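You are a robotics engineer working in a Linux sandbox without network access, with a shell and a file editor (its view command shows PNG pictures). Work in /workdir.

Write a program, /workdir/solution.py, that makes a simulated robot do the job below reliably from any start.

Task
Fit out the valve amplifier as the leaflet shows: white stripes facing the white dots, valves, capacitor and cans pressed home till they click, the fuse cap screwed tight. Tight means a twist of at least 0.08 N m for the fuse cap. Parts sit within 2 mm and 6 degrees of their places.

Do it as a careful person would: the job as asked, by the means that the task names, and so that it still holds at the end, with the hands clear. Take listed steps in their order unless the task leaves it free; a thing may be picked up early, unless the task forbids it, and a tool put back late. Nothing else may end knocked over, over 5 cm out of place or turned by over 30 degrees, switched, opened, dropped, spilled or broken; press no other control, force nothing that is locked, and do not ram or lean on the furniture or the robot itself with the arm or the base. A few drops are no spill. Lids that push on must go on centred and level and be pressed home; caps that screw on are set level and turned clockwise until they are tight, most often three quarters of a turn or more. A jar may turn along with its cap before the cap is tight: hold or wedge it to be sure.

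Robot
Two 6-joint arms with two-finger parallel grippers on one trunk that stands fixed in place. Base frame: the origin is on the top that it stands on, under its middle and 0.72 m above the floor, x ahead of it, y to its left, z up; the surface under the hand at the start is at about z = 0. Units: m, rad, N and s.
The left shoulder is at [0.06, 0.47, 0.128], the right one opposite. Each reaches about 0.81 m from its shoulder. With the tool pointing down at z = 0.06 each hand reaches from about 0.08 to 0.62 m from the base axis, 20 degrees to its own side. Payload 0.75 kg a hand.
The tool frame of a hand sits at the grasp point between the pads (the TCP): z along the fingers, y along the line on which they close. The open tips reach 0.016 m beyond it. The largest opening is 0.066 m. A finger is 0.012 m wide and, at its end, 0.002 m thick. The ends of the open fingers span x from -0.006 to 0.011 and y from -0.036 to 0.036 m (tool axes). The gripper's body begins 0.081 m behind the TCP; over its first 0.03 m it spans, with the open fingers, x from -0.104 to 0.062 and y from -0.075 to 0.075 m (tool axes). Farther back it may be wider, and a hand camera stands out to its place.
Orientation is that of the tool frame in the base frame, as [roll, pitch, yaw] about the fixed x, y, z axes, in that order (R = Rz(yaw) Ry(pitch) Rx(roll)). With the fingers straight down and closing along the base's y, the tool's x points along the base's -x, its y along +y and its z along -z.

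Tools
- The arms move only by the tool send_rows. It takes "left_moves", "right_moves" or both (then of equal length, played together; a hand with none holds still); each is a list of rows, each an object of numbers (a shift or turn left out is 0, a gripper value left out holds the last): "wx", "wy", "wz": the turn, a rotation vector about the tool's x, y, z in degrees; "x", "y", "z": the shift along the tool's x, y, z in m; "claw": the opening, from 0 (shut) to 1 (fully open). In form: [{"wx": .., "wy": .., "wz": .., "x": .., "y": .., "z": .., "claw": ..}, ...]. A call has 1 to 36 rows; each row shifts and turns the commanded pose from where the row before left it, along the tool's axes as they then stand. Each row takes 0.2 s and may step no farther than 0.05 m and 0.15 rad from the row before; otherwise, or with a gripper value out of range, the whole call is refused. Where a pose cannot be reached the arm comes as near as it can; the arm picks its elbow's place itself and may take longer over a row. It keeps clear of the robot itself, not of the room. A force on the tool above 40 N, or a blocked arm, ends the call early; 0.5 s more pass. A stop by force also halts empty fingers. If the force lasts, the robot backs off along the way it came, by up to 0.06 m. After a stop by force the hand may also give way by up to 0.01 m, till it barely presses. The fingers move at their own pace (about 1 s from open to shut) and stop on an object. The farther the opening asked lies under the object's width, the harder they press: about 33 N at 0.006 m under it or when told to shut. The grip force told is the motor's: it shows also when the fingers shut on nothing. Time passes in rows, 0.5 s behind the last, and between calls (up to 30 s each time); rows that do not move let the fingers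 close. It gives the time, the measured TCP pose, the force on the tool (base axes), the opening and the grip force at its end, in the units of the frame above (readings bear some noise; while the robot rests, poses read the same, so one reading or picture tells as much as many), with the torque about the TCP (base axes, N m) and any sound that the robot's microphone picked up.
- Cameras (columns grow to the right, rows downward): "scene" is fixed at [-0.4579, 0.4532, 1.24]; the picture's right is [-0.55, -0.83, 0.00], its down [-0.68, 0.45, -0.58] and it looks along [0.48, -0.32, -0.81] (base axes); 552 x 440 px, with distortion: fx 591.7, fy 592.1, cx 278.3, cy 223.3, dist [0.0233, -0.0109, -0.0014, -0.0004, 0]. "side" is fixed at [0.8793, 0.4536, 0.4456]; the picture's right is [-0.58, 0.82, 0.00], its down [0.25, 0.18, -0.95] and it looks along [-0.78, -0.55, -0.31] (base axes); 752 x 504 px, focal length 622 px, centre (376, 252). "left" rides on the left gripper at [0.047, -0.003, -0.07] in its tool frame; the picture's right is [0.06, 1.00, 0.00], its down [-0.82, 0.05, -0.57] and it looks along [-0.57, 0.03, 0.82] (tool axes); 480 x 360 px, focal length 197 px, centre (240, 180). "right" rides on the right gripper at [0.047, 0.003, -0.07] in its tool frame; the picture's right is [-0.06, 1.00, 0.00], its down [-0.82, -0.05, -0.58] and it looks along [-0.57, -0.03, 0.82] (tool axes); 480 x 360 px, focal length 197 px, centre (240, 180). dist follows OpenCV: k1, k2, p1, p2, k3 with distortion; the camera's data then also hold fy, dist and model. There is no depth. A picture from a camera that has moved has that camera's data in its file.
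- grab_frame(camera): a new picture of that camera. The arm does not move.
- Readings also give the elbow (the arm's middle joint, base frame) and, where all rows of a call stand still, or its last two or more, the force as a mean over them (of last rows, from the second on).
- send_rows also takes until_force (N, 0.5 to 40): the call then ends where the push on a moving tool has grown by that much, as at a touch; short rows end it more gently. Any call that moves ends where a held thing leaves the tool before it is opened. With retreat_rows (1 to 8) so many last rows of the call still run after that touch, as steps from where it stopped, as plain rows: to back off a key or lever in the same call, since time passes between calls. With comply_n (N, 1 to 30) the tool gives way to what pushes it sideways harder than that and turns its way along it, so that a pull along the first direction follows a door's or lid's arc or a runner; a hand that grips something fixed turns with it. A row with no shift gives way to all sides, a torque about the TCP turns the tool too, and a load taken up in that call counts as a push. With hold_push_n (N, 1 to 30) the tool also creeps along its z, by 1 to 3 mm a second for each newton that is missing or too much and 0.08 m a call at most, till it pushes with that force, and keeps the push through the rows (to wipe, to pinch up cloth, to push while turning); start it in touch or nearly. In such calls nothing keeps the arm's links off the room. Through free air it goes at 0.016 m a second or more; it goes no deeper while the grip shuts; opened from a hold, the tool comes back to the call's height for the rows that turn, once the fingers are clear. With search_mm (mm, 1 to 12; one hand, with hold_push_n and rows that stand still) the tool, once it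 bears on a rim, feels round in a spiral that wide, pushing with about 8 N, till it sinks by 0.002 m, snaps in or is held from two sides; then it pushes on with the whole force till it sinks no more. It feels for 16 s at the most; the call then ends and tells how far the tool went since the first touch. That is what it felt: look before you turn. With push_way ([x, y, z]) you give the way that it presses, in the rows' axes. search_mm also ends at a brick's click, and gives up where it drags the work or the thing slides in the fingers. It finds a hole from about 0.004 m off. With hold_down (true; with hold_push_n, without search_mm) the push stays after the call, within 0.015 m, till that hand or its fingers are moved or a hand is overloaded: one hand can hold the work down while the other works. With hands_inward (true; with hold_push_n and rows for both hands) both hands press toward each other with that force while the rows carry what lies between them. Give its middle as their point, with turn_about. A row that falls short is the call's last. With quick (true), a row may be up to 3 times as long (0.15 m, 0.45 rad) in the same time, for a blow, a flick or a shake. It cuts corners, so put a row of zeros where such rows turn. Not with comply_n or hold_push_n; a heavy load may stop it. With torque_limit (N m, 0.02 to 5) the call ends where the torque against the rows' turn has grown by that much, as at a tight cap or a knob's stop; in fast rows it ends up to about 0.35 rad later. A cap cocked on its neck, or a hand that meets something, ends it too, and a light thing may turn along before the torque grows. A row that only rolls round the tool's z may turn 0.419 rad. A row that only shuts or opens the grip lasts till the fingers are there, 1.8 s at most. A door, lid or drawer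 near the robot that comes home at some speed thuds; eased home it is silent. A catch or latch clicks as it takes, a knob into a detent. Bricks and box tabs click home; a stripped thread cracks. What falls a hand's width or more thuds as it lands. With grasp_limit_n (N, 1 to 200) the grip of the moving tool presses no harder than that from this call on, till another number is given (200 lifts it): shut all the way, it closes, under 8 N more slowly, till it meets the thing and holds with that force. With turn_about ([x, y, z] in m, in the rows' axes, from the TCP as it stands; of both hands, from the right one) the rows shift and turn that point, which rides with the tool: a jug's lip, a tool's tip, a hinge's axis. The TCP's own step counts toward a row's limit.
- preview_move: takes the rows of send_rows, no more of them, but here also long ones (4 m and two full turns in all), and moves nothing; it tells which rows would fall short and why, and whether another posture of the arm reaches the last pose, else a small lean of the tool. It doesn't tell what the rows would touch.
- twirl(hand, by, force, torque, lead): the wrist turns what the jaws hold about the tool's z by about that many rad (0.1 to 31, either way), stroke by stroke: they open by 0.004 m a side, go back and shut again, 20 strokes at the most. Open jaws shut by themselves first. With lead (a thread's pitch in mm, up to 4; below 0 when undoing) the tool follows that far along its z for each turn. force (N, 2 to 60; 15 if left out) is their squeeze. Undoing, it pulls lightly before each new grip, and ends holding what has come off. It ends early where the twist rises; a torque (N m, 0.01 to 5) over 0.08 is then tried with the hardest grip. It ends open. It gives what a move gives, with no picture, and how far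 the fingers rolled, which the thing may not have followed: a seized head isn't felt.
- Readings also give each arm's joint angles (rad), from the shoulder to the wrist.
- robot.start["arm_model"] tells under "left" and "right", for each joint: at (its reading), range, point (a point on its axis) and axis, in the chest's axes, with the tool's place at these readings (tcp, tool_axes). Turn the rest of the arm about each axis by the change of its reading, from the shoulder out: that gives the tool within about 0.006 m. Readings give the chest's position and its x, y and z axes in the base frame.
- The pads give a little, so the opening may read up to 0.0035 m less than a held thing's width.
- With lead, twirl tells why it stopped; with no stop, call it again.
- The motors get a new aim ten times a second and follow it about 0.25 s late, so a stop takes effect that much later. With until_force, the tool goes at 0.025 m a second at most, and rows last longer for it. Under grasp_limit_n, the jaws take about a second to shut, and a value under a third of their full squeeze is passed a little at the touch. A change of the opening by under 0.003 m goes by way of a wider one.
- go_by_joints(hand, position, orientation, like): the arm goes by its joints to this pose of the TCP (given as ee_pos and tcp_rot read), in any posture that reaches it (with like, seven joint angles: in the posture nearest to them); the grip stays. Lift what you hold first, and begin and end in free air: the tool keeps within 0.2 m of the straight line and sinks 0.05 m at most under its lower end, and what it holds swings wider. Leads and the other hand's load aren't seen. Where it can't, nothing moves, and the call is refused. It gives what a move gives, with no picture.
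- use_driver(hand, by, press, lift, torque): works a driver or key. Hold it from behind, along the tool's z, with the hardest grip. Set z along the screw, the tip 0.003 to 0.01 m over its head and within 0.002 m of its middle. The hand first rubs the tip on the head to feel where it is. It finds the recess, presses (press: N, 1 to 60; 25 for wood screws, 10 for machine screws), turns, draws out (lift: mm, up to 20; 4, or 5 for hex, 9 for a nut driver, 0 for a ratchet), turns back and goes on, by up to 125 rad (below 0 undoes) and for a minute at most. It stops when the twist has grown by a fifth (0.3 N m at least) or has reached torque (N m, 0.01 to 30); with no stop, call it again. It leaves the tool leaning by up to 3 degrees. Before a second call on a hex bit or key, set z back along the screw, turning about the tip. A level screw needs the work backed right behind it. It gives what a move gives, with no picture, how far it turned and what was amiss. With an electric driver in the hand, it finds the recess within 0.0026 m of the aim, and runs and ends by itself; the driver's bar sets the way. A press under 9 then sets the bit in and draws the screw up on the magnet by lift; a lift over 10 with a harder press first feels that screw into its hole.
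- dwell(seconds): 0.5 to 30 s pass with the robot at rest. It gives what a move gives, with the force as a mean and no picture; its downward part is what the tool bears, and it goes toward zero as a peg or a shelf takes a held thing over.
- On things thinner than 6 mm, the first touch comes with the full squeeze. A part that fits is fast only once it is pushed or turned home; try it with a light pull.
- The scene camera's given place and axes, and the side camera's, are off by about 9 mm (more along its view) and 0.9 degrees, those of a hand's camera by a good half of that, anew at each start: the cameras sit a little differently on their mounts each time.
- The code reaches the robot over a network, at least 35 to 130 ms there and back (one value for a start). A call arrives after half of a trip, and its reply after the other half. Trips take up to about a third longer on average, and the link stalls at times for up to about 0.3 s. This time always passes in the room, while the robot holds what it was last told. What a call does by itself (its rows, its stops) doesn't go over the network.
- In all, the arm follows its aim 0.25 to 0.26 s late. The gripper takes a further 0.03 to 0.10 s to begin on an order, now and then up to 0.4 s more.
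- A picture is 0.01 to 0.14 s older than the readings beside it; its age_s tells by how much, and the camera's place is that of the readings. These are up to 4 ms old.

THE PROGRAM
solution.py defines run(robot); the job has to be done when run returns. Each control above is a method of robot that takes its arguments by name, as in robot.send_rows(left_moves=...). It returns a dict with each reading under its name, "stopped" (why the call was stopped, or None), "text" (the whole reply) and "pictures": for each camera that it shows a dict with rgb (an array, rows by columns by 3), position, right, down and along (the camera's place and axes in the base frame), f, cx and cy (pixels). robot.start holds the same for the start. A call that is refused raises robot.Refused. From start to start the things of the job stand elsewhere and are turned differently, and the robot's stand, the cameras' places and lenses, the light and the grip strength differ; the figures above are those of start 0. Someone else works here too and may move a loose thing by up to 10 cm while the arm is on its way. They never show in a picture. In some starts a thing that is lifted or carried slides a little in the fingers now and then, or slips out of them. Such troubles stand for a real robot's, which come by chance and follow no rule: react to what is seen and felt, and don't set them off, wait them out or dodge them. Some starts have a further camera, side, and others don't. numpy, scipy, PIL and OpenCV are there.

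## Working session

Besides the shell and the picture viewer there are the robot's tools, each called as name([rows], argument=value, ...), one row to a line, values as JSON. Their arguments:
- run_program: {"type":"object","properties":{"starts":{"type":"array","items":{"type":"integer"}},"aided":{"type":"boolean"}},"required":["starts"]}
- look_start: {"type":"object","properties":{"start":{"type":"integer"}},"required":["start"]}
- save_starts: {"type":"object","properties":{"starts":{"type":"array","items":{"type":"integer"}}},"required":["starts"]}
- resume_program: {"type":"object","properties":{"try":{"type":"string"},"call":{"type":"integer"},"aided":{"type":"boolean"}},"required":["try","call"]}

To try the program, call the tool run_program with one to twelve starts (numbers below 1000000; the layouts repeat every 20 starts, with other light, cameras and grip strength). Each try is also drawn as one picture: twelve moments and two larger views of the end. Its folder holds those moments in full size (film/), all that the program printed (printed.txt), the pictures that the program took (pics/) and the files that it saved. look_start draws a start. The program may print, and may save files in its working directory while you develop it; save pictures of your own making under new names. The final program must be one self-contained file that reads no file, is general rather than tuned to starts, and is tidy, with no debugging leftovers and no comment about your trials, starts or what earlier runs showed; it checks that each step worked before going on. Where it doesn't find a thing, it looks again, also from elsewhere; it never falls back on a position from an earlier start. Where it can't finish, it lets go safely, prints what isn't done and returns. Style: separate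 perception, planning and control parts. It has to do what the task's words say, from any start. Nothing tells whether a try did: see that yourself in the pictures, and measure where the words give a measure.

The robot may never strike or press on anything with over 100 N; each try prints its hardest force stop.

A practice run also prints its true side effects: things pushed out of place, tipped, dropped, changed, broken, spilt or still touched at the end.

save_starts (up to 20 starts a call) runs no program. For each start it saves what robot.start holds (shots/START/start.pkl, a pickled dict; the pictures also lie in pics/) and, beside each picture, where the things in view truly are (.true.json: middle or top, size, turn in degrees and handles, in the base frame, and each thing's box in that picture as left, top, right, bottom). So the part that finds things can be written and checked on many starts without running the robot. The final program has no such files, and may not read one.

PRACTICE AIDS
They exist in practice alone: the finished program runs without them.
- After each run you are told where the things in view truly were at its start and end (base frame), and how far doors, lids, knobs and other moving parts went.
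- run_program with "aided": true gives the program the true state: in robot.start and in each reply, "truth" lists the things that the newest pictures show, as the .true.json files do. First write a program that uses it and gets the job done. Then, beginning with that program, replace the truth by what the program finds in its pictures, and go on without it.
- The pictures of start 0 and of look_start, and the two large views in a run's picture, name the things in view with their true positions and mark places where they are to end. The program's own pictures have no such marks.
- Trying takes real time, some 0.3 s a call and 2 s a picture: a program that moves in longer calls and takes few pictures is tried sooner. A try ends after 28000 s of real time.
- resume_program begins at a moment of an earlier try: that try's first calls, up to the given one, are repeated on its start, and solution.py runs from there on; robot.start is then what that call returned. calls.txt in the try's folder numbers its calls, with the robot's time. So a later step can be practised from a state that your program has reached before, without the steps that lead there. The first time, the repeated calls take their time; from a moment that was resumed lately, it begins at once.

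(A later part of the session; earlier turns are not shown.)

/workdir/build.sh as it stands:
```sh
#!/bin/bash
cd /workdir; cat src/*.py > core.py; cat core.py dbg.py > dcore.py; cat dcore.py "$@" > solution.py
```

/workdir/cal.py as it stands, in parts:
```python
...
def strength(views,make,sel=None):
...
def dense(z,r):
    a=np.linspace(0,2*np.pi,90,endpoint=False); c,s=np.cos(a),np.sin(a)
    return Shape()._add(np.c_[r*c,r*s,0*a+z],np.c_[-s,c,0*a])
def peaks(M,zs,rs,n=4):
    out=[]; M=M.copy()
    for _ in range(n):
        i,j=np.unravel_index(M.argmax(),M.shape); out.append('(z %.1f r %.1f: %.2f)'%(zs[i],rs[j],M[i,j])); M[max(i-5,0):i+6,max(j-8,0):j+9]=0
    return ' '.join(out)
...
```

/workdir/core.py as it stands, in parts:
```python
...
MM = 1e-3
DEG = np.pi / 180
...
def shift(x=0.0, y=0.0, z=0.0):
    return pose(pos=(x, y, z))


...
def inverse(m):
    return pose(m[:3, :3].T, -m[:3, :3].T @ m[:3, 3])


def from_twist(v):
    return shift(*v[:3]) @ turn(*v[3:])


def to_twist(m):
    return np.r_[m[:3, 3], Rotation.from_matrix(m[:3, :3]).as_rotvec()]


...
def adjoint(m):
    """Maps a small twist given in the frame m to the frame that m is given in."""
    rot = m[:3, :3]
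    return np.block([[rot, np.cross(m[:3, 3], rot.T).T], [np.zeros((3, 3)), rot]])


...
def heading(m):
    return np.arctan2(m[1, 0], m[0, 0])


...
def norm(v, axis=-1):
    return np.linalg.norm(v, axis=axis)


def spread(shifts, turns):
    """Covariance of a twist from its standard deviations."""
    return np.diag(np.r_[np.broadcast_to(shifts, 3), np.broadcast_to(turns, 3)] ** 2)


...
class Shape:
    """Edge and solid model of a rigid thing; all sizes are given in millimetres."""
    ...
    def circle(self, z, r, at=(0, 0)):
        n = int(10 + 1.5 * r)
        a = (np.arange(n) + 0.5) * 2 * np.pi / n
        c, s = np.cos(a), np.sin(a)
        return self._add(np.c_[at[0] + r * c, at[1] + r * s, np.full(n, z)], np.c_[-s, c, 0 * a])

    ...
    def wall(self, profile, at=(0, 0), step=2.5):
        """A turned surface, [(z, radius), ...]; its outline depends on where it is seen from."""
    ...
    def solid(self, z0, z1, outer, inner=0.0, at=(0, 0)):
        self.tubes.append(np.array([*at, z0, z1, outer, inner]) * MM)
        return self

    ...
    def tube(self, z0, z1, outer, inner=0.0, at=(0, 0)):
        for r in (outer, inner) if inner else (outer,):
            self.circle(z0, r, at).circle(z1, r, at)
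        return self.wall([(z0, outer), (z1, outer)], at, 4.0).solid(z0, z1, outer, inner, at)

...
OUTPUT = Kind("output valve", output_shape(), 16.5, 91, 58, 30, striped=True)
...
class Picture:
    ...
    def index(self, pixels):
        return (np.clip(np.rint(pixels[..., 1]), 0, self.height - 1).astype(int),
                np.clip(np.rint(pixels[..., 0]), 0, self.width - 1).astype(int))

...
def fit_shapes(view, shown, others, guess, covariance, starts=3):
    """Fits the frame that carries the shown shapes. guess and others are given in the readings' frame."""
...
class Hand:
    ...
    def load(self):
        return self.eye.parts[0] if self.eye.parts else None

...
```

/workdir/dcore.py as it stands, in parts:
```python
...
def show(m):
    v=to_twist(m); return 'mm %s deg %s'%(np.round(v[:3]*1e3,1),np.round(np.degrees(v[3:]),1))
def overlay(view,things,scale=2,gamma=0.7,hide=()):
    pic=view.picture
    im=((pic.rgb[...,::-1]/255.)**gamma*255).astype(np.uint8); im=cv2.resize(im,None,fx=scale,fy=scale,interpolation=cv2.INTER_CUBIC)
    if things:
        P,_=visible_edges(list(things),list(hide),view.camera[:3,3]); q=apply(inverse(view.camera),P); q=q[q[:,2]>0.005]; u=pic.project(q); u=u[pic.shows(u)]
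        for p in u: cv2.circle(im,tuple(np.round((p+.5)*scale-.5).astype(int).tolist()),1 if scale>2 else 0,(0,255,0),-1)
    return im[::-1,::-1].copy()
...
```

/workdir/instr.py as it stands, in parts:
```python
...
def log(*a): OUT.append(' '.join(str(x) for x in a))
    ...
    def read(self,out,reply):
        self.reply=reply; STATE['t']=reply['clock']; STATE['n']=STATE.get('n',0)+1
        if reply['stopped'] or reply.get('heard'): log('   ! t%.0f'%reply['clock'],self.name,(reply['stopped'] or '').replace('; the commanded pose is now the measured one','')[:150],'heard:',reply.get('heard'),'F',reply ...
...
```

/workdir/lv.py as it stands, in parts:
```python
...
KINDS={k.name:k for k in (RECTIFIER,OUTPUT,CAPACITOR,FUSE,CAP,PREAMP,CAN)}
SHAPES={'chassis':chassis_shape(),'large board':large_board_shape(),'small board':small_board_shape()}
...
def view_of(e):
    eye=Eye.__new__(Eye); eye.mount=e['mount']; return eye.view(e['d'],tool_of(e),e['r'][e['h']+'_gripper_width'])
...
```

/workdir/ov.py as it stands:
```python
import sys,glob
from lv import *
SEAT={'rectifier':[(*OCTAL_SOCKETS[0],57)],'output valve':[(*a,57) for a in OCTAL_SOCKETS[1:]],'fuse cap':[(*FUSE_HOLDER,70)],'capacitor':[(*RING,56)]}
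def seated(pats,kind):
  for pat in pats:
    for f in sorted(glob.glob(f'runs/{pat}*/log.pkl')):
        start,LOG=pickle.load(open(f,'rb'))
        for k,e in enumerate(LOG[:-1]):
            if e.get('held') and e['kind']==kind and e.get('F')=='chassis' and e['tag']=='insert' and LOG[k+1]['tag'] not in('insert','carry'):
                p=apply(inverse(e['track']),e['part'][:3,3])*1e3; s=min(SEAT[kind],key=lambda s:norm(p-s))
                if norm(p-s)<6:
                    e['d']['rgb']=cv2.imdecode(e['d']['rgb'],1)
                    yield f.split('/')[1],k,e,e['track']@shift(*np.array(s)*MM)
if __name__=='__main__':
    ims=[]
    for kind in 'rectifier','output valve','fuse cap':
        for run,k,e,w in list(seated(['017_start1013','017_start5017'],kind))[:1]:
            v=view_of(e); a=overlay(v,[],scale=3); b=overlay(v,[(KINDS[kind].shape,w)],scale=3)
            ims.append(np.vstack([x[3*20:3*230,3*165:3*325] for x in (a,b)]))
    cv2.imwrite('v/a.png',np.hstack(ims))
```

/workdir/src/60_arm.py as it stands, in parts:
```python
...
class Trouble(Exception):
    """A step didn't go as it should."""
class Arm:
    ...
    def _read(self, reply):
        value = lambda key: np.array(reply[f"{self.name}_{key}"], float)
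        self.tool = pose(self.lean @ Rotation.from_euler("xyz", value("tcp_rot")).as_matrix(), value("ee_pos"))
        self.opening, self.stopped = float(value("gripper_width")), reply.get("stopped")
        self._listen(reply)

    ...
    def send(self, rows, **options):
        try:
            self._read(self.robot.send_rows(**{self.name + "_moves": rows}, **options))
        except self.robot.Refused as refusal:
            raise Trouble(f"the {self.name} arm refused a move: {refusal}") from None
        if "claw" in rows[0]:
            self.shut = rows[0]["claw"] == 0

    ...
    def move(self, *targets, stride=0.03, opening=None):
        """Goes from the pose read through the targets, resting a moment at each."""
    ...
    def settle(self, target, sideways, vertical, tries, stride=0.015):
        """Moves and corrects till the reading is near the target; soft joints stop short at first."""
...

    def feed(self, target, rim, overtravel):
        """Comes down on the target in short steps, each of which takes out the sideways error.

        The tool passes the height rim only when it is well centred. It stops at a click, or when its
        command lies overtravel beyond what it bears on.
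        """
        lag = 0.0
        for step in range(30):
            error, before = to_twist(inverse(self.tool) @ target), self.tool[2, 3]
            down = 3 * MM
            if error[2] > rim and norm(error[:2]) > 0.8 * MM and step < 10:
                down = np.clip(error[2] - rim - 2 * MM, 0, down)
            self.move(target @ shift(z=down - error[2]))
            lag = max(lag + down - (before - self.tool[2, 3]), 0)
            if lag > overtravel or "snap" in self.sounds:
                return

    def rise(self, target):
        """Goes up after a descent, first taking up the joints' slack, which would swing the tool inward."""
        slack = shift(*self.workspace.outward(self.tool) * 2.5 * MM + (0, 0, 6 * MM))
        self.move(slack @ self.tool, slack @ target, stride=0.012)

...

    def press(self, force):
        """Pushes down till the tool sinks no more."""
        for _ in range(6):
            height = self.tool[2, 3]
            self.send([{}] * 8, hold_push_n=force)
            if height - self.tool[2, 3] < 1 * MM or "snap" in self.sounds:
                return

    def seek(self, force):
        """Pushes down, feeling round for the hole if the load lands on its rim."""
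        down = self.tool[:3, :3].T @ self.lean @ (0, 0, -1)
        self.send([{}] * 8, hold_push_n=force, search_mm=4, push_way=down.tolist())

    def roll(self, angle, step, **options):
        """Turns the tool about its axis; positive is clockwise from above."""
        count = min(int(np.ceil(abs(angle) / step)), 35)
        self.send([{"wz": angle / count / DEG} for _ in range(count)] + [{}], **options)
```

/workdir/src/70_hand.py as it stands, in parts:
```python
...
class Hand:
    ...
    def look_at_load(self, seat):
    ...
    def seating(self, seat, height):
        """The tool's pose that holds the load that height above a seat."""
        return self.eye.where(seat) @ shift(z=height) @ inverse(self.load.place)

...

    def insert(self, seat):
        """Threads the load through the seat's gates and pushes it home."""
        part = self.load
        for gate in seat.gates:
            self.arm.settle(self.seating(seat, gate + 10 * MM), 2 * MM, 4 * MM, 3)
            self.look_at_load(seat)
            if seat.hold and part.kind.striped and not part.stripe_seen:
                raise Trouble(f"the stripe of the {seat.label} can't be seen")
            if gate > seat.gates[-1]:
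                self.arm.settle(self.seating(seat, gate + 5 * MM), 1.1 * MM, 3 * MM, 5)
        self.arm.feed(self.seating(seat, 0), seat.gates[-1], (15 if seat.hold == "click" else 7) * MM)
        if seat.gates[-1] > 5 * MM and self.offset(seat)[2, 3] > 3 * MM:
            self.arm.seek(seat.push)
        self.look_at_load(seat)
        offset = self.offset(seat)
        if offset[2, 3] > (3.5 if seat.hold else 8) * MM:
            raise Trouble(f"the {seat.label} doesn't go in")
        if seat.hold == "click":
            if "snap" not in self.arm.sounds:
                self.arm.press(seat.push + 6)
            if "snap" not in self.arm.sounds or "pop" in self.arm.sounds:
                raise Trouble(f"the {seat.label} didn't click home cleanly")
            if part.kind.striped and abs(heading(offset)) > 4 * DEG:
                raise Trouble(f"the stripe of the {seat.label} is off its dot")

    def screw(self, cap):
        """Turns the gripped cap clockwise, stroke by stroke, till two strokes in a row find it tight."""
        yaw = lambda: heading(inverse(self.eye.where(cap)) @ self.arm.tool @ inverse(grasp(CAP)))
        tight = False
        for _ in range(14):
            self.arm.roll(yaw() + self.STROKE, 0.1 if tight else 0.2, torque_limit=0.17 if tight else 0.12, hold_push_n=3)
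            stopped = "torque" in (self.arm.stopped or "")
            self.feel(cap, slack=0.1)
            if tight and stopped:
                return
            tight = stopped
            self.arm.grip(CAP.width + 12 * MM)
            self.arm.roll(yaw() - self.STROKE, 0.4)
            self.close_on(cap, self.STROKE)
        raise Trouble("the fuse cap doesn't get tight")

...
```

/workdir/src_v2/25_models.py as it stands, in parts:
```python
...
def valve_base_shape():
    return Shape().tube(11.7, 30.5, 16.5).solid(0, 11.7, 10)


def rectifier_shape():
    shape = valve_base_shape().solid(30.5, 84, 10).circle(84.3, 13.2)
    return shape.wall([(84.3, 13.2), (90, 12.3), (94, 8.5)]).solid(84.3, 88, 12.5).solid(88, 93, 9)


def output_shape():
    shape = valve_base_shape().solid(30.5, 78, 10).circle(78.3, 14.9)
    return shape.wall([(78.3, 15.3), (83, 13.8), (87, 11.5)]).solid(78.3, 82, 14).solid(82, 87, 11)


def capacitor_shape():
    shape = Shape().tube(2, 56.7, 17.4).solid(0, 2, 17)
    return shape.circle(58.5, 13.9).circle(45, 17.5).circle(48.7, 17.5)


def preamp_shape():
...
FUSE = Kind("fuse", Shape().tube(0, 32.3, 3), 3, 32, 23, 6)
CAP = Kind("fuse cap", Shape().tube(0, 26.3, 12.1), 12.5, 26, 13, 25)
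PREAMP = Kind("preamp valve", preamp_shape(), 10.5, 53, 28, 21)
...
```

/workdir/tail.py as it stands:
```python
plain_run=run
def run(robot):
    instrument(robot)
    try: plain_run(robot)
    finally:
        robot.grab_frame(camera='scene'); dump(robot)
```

```bash
cd /workdir && python3 - <<'E'
p='src/25_models.py'; s=open(p).read()
a=s.index('def rectifier_shape'); b=s.index('def capacitor_shape')
s=s[:a]+'''def rectifier_shape():
    shape = valve_base_shape().solid(30.5, 88, 10).circle(88.6, 12.5)
    return shape.wall([(88.6, 12.5), (92, 11.6), (95, 9.4), (97, 6.5)], step=1.5).solid(88.6, 93, 10.8).solid(93, 96, 7)


def output_shape():
    return valve_base_shape().solid(30.5, 87, 10).circle(87.6, 11.6).solid(78, 83, 13)


def cap_shape():
    shape = Shape().circle(25.6, 11.4).circle(0, 12.1)
    return shape.wall([(0, 12.1), (24, 12.1)], step=4).solid(0, 23, 12.1).solid(23, 25.5, 11.3)


'''+s[b:]
s=s.replace('Shape().tube(0, 26.3, 12.1)','cap_shape()')
open(p,'w').write(s)
E
./build.sh instr.py tail.py
cat > ev.py <<'E'
from ov import *
for kind in 'rectifier','output valve','fuse cap','capacitor':
    R=[]
    for run,k,e,w in seated(['016','017','018'],kind):
        v=view_of(e); K=KINDS[kind]
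        lever=adjoint(inverse(w)@v.tool@shift(z=11*MM)); cov=lever@spread([1.2*MM*2,0.5*MM,1.5*MM*2],[.7*DEG,4*DEG,0])@lever.T
        f=fit_shapes(v,[(K.shape,np.eye(4))],[(SHAPES['chassis'],e['track'])],e['part'],cov)
        t=to_twist(inverse(w)@f.pose); R.append(np.r_[t[:3]*1e3,t[3:5]/DEG,f.support,f.count,e['psupport']])
    R=np.array(R); print(kind,len(R),'mean',np.round(R.mean(0),2),'sd',np.round(R.std(0),2))
# standing
import collections
S=collections.defaultdict(list)
for f in sorted(glob.glob('runs/017*/log.pkl'))[:4]:
    start,LOG=load(f.split('/')[1])
    for e in LOG:
        if e['tag']=='pick' and e.get('kind') in('rectifier','output valve','fuse cap') and not e['held'] and e['psupport']>0.4:
            v=view_of(e); f=fit_shapes(v,[(KINDS[e['kind']].shape,np.eye(4))],[(SHAPES[e['F']],e['track'])],e['part'],spread([1.5*MM,1.5*MM,0],0))
            S[e['kind']].append(np.r_[to_twist(inverse(e['part'])@f.pose)[:2]*1e3,f.support,f.count,e['psupport']])
for n,R in S.items(): R=np.array(R); print('standing',n,len(R),np.round(R.mean(0),2),np.round(R.std(0),2),'min',R[:,2].min().round(2))
E
python3 ev.py
```

```text
rectifier 8 mean [-0.04  0.28  0.02  0.01 -0.04  0.77 77.    0.78] sd [0.12 0.15 0.39 0.76 0.14 0.06 5.17 0.02]
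output valve 16 mean [-0.06  0.66 -0.12  0.1   0.15  0.77 66.19  0.82] sd [0.29 1.13 0.75 1.48 0.37 0.03 6.75 0.05]
fuse cap 7 mean [ 0.32 -0.    0.34  0.33 -0.05  0.91 29.86  0.87] sd [0.46 0.68 1.89 0.94 0.11 0.05 0.64 0.04]
capacitor 8 mean [ 0.14 -0.34  0.46 -1.1   0.12  0.8  83.25  0.8 ] sd [0.12 0.32 0.62 2.05 0.56 0.05 3.15 0.05]
standing rectifier 10 [-0.08 -0.25  0.74 78.5   0.71] [0.19 0.51 0.09 1.86 0.08] min 0.63
standing output valve 30 [-0.02 -0.41  0.69 75.3   0.67] [0.36 0.51 0.09 2.35 0.07] min 0.5
standing fuse cap 8 [ 0.11  0.13  0.79 51.62  0.59] [0.06 0.44 0.04 0.7  0.05] min 0.72
```

```bash
cd /workdir && cat > ov2.py <<'E'
from ov import *
ims=[];K=OUTPUT
for run,k,e,w in seated(['016','017','018'],'output valve'):
    v=view_of(e)
    lever=adjoint(inverse(w)@v.tool@shift(z=11*MM)); cov=lever@spread([1.2*MM*2,0.5*MM,1.5*MM*2],[.7*DEG,4*DEG,0])@lever.T
    f=fit_shapes(v,[(K.shape,np.eye(4))],[(SHAPES['chassis'],e['track'])],e['part'],cov)
    t=to_twist(inverse(w)@f.pose); print(run,k,show(inverse(w)@f.pose),round(f.support,2))
    if abs(t[1])>1.5*MM or not ims:
        ims.append(np.vstack([x[3*135:3*290,3*185:3*305] for x in (overlay(v,[(K.shape,w)],scale=3),overlay(v,[(K.shape,f.pose)],scale=3))]))
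cv2.imwrite('v/a.png',np.hstack(ims[:4]))
E
python3 ov2.py
```

```text
016_start8 19 mm [ 0.1  0.1 -0.9] deg [-1.7  0.   0.1] 0.72
016_start8 29 mm [-0.   0.5  0.2] deg [ 0.7  0.1 -0.2] 0.81
017_start1013 19 mm [0.1 0.6 0.7] deg [ 0.7 -0.1 -0.2] 0.73
017_start1013 29 mm [-0.1  0.4  0.6] deg [ 0.8 -0.   0.1] 0.81
017_start2014 28 mm [-0.  -0.2 -0.8] deg [-2.4  0.2 -0.3] 0.8
017_start2014 38 mm [0.1 0.4 0.4] deg [ 0.3 -0.1 -0.2] 0.75
017_start3015 30 mm [ 0.1 -0.1 -0.8] deg [-1.9  0.1 -0. ] 0.79
017_start3015 40 mm [ 0.1  0.1 -0.9] deg [-1.3 -0.   0. ] 0.78
017_start4016 19 mm [0.1 0.5 0.8] deg [0.6 0.1 0.9] 0.82
017_start4016 29 mm [-0.   1.1 -0.6] deg [ 1.2  0.3 -0.9] 0.79
017_start5017 20 mm [-0.1  0.1 -0.9] deg [-1.5 -0.   0.3] 0.74
017_start5017 30 mm [-0.2  1.  -0.6] deg [ 1.2  0.4 -0.1] 0.8
017_start6018 20 mm [0.  0.2 0.9] deg [0.4 0.  0.2] 0.8
017_start6018 30 mm [-1.1  4.8 -1.2] deg [ 3.7  1.5 -0.6] 0.71
018_start2014 24 mm [0.  0.5 0.7] deg [ 0.4 -0.  -0.4] 0.75
018_start2014 34 mm [0.1 0.5 0.5] deg [ 0.7 -0.  -0.2] 0.78
```

View /workdir/v/a.png

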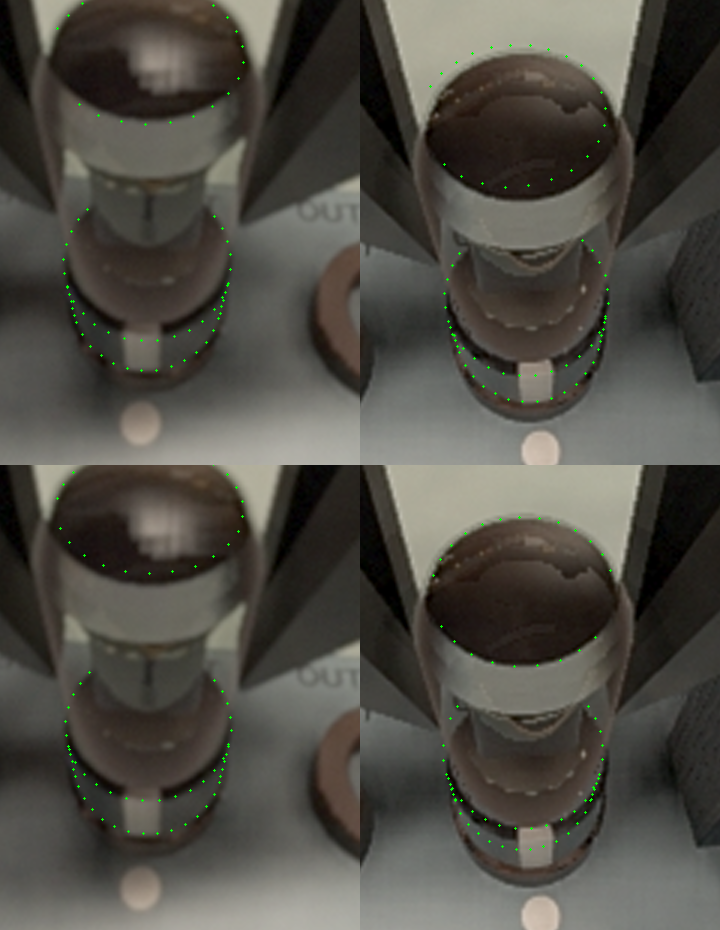

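```bash
cd /workdir && cat > cal2.py <<'E'
from cal import *
zs,rs=np.arange(8,38,.4),np.arange(11,18.5,.2)
for kind in 'rectifier','output valve':
    V=[(view_of(e),w) for run,k,e,w in seated(['016','017','018'],kind)][:10]
    M=np.array([[strength(V,dense(z,r),lambda P:P[:,1]<0.004) for r in rs] for z in zs]); print(kind,peaks(M,zs,rs,6))
    i=np.argmin(abs(zs-30.4)); print(np.c_[rs,M[i]][10:].round(2).T)
E
python3 cal2.py
```

```text
rectifier (z 36.0 r 15.2: 0.39) (z 32.0 r 16.2: 0.38) (z 12.4 r 16.6: 0.35) (z 10.0 r 16.4: 0.34) (z 29.6 r 16.0: 0.34) (z 16.4 r 17.6: 0.34)
[[13.   13.2  13.4  13.6  13.8  14.   14.2  14.4  14.6  14.8  15.   15.2
  15.4  15.6  15.8  16.   16.2  16.4  16.6  16.8  17.   17.2  17.4  17.6
  17.8  18.   18.2  18.4 ]
 [ 0.23  0.26  0.29  0.31  0.31  0.3   0.27  0.24  0.21  0.21  0.23  0.26
   0.29  0.33  0.35  0.36  0.35  0.33  0.3   0.27  0.23  0.19  0.16  0.13
   0.12  0.11  0.11  0.11]]
output valve (z 35.2 r 15.0: 0.44) (z 32.4 r 16.4: 0.40) (z 32.8 r 14.6: 0.40) (z 37.6 r 15.2: 0.38) (z 30.0 r 16.2: 0.37) (z 27.6 r 15.2: 0.36)
[[13.   13.2  13.4  13.6  13.8  14.   14.2  14.4  14.6  14.8  15.   15.2
  15.4  15.6  15.8  16.   16.2  16.4  16.6  16.8  17.   17.2  17.4  17.6
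  17.8  18.   18.2  18.4 ]
 [ 0.22  0.26  0.29  0.31  0.32  0.32  0.32  0.31  0.3   0.29  0.3   0.32
   0.35  0.35  0.36  0.37  0.38  0.37  0.33  0.27  0.22  0.16  0.13  0.1
   0.1   0.09  0.1   0.1 ]]
```

```bash
cd /workdir && cat > ev2.py <<'E'
from ov import *
D={kind:[(view_of(e),e,w) for run,k,e,w in seated(['016','017','018'],kind)] for kind in('rectifier','output valve')}
def base(n):
    s=Shape()
    if n==0: return s.tube(11.7,30.5,16.5).solid(0,11.7,10)
    if n==1: return s.tube(11.7,30.5,16.5).solid(0,11.7,10).circle(32.8,14.6)
    if n==2: return s.tube(12,32,16.4).solid(0,12,10).circle(35.4,15.1)
    if n==3: return s.tube(12,32,16.4).solid(0,12,10)
    if n==4: return s.tube(12,30.5,16.4).solid(0,12,10).circle(35.4,15.1)
    if n==5: return s.tube(12,30.5,16.4).solid(0,12,10).circle(30.6,13.9)
rng=np.random.default_rng(1)
for n in range(6):
  for kind,V in D.items():
    sh=base(n)
    if kind=='rectifier': sh=sh.solid(36, 88, 10).circle(88.6, 12.5).wall([(88.6, 12.5), (92, 11.6), (95, 9.4), (97, 6.5)], step=1.5).solid(88.6, 93, 10.8).solid(93, 96, 7)
    else: sh=sh.solid(36, 87, 10).circle(87.6, 11.6).solid(78, 83, 13)
    R=[]
    for v,e,w in V:
      for rep in range(3):
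        lever=adjoint(inverse(w)@v.tool@shift(z=11*MM)); sd=np.array([2.4*MM,0.5*MM,3*MM,.7*DEG,4*DEG,0]); cov=lever@np.diag(sd**2)@lever.T
        f=fit_shapes(v,[(sh,np.eye(4))],[(SHAPES['chassis'],e['track'])],w@from_twist(lever@(rng.normal(size=6)*sd*.6)),cov)
        t=to_twist(inverse(w)@f.pose); R.append(np.r_[t[:3]*1e3,t[3:5]/DEG,f.support])
    R=np.array(R); print(n,kind[:4],'mean',np.round(R.mean(0),2),'sd',np.round(R.std(0),2),'bad',(abs(R[:,1])>1.5).sum(),len(R))
E
python3 ev2.py
```

```text
0 rect mean [-0.06  0.34  0.16  0.25 -0.03  0.77] sd [0.12 0.08 0.19 0.4  0.13 0.06] bad 0 24
0 outp mean [0.02 0.54 0.28 0.43 0.06 0.77] sd [0.14 0.76 0.67 0.92 0.21 0.04] bad 1 48
1 rect mean [-0.04  0.46  0.16  0.35 -0.04  0.71] sd [0.15 0.12 0.15 0.48 0.16 0.06] bad 0 24
1 outp mean [0.04 0.5  0.56 0.71 0.03 0.73] sd [0.14 0.81 0.57 1.   0.22 0.03] bad 2 48
2 rect mean [-0.12 -0.04  0.12  0.05  0.01  0.75] sd [0.09 0.16 0.16 0.49 0.1  0.05] bad 0 24
2 outp mean [-0.03 -0.01  0.3   0.1   0.1   0.78] sd [0.12 0.32 0.78 0.72 0.22 0.02] bad 0 48
3 rect mean [-0.12 -0.06  0.13  0.05  0.02  0.78] sd [0.12 0.14 0.16 0.48 0.11 0.06] bad 0 24
3 outp mean [-0.03  0.01  0.59  0.35  0.07  0.79] sd [0.15 0.89 0.6  0.6  0.23 0.04] bad 2 48
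4 rect mean [-0.07  0.14  0.26  0.22 -0.02  0.74] sd [0.09 0.22 0.16 0.53 0.09 0.06] bad 0 24
4 outp mean [-0.01  0.23  0.47  0.42  0.07  0.77] sd [0.11 0.29 0.57 0.52 0.2  0.03] bad 0 48
5 rect mean [-0.07  0.22  0.27  0.26 -0.02  0.73] sd [0.1  0.11 0.15 0.46 0.11 0.07] bad 0 24
5 outp mean [-0.02  0.54  0.41  0.62  0.07  0.71] sd [0.21 1.13 0.71 0.8  0.24 0.05] bad 4 48
```

```bash
cd /workdir && python3 - <<'E'
p='src/25_models.py'; s=open(p).read()
s=s.replace("Shape().tube(11.7, 30.5, 16.5).solid(0, 11.7, 10)","Shape().tube(12, 32, 16.4).solid(0, 12, 10).circle(35.4, 15.1)")
s=s.replace("solid(30.5, 88, 10)","solid(36, 88, 10)").replace("solid(30.5, 87, 10)","solid(36, 87, 10)")
open(p,'w').write(s)
p='src/60_arm.py'; s=open(p).read()
a=s.index('    def feed('); b=s.index('    def rise(')
s=s[:a]+'''    def feed(self, target, rim):
        """Comes down to the target in short steps, each of which takes out the sideways error.

        The tool passes the height rim over the target only when it is well centred. It stops early
        at a click or when it is held up.
        """
        lag = 0.0  # how far the command has gone on without the tool
        for step in range(30):
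            error, height = to_twist(inverse(self.tool) @ target), self.tool[2, 3]
            if error[2] < 0 or "snap" in self.sounds or lag > 18 * MM or (lag > 5 * MM and self.push > 20):
                return
            down = 3 * MM
            if error[2] > rim and norm(error[:2]) > 0.8 * MM and step < 10:
                down = np.clip(error[2] - rim - 2 * MM, 0, down)
            self.move(target @ shift(z=down - error[2]))
            lag = max(lag + down - (height - self.tool[2, 3]), 0)

'''+s[b:]
s=s.replace('''        self.opening, self.stopped = float(value("gripper_width")), reply.get("stopped")
''','''        self.opening, self.push = float(value("gripper_width")), value("wrist_force")[2]
        self.stopped = reply.get("stopped")
''')
s=s.replace('''            self.send([{}] * 8, hold_push_n=force)
''','''            self._bear([{}] * 8, force)
''')
s=s.replace('''        down = self.tool[:3, :3].T @ self.lean @ (0, 0, -1)
        self.send([{}] * 8, hold_push_n=force, search_mm=4, push_way=down.tolist())''','''        self._bear([{}] * 8, force, search_mm=4)''')
s=s.replace('''    def press(self, force):''','''    def _bear(self, rows, force, **options):
        down = self.tool[:3, :3].T @ self.lean @ (0, 0, -1)
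        self.send(rows, hold_push_n=force, push_way=down.tolist(), **options)

    def press(self, force):''')
open(p,'w').write(s)
p='src/70_hand.py'; s=open(p).read()
a=s.index('    def insert('); b=s.index('    def screw(')
s=s[:a]+'''    def insert(self, seat):
        """Threads the load through the seat's gates and pushes it home."""
        part, clicks = self.load, seat.hold == "click"
        stops = [*seat.gates[:-1] - 3 * MM, -3 * MM if clicks else 2 * MM]
        for gate, stop in zip(seat.gates, stops):
            self.arm.settle(self.seating(seat, gate + 10 * MM), 2 * MM, 4 * MM, 3)
            self.look_at_load(seat)
            if seat.hold and part.kind.striped and not part.stripe_seen:
                raise Trouble(f"the stripe of the {seat.label} can't be seen")
            self.arm.feed(self.seating(seat, stop), gate - stop)
        if not clicks:
            self.arm.press(seat.push)
        if seat.gates[-1] > 5 * MM and self.offset(seat)[2, 3] > 4 * MM:
            self.arm.seek(seat.push)
        self.look_at_load(seat)
        if self.offset(seat)[2, 3] > (4 if seat.hold else 8) * MM:
            raise Trouble(f"the {seat.label} doesn't go in")
        if clicks:
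            self.confirm_click(seat)

    def confirm_click(self, seat):
        if "snap" not in self.arm.sounds:
            self.arm.press(seat.push + 6)
            self.look_at_load(seat)
        offset = self.offset(seat)
        if "snap" not in self.arm.sounds or "pop" in self.arm.sounds:
            raise Trouble(f"the {seat.label} didn't click home cleanly")
        if norm(offset[:2, 2]) > 4 * DEG:
            raise Trouble(f"the {seat.label} sits askew")
        if seat.kind.striped and abs(heading(offset)) > 4 * DEG:
            raise Trouble(f"the stripe of the {seat.label} is off its dot")

'''+s[b:]
s=s.replace('''            self.arm.roll(yaw() + self.STROKE, 0.1 if tight else 0.2, torque_limit=0.17 if tight else 0.12, hold_push_n=3)
''','''            angle, step, limit = (50 * DEG, 0.1, 0.14) if tight else (yaw() + self.STROKE, 0.2, 0.12)
            self.arm.roll(angle, step, torque_limit=limit, hold_push_n=3)
''')
open(p,'w').write(s)
E
./build.sh instr.py tail.py; python3 -c "import solution"
```

```text
(no output)
```

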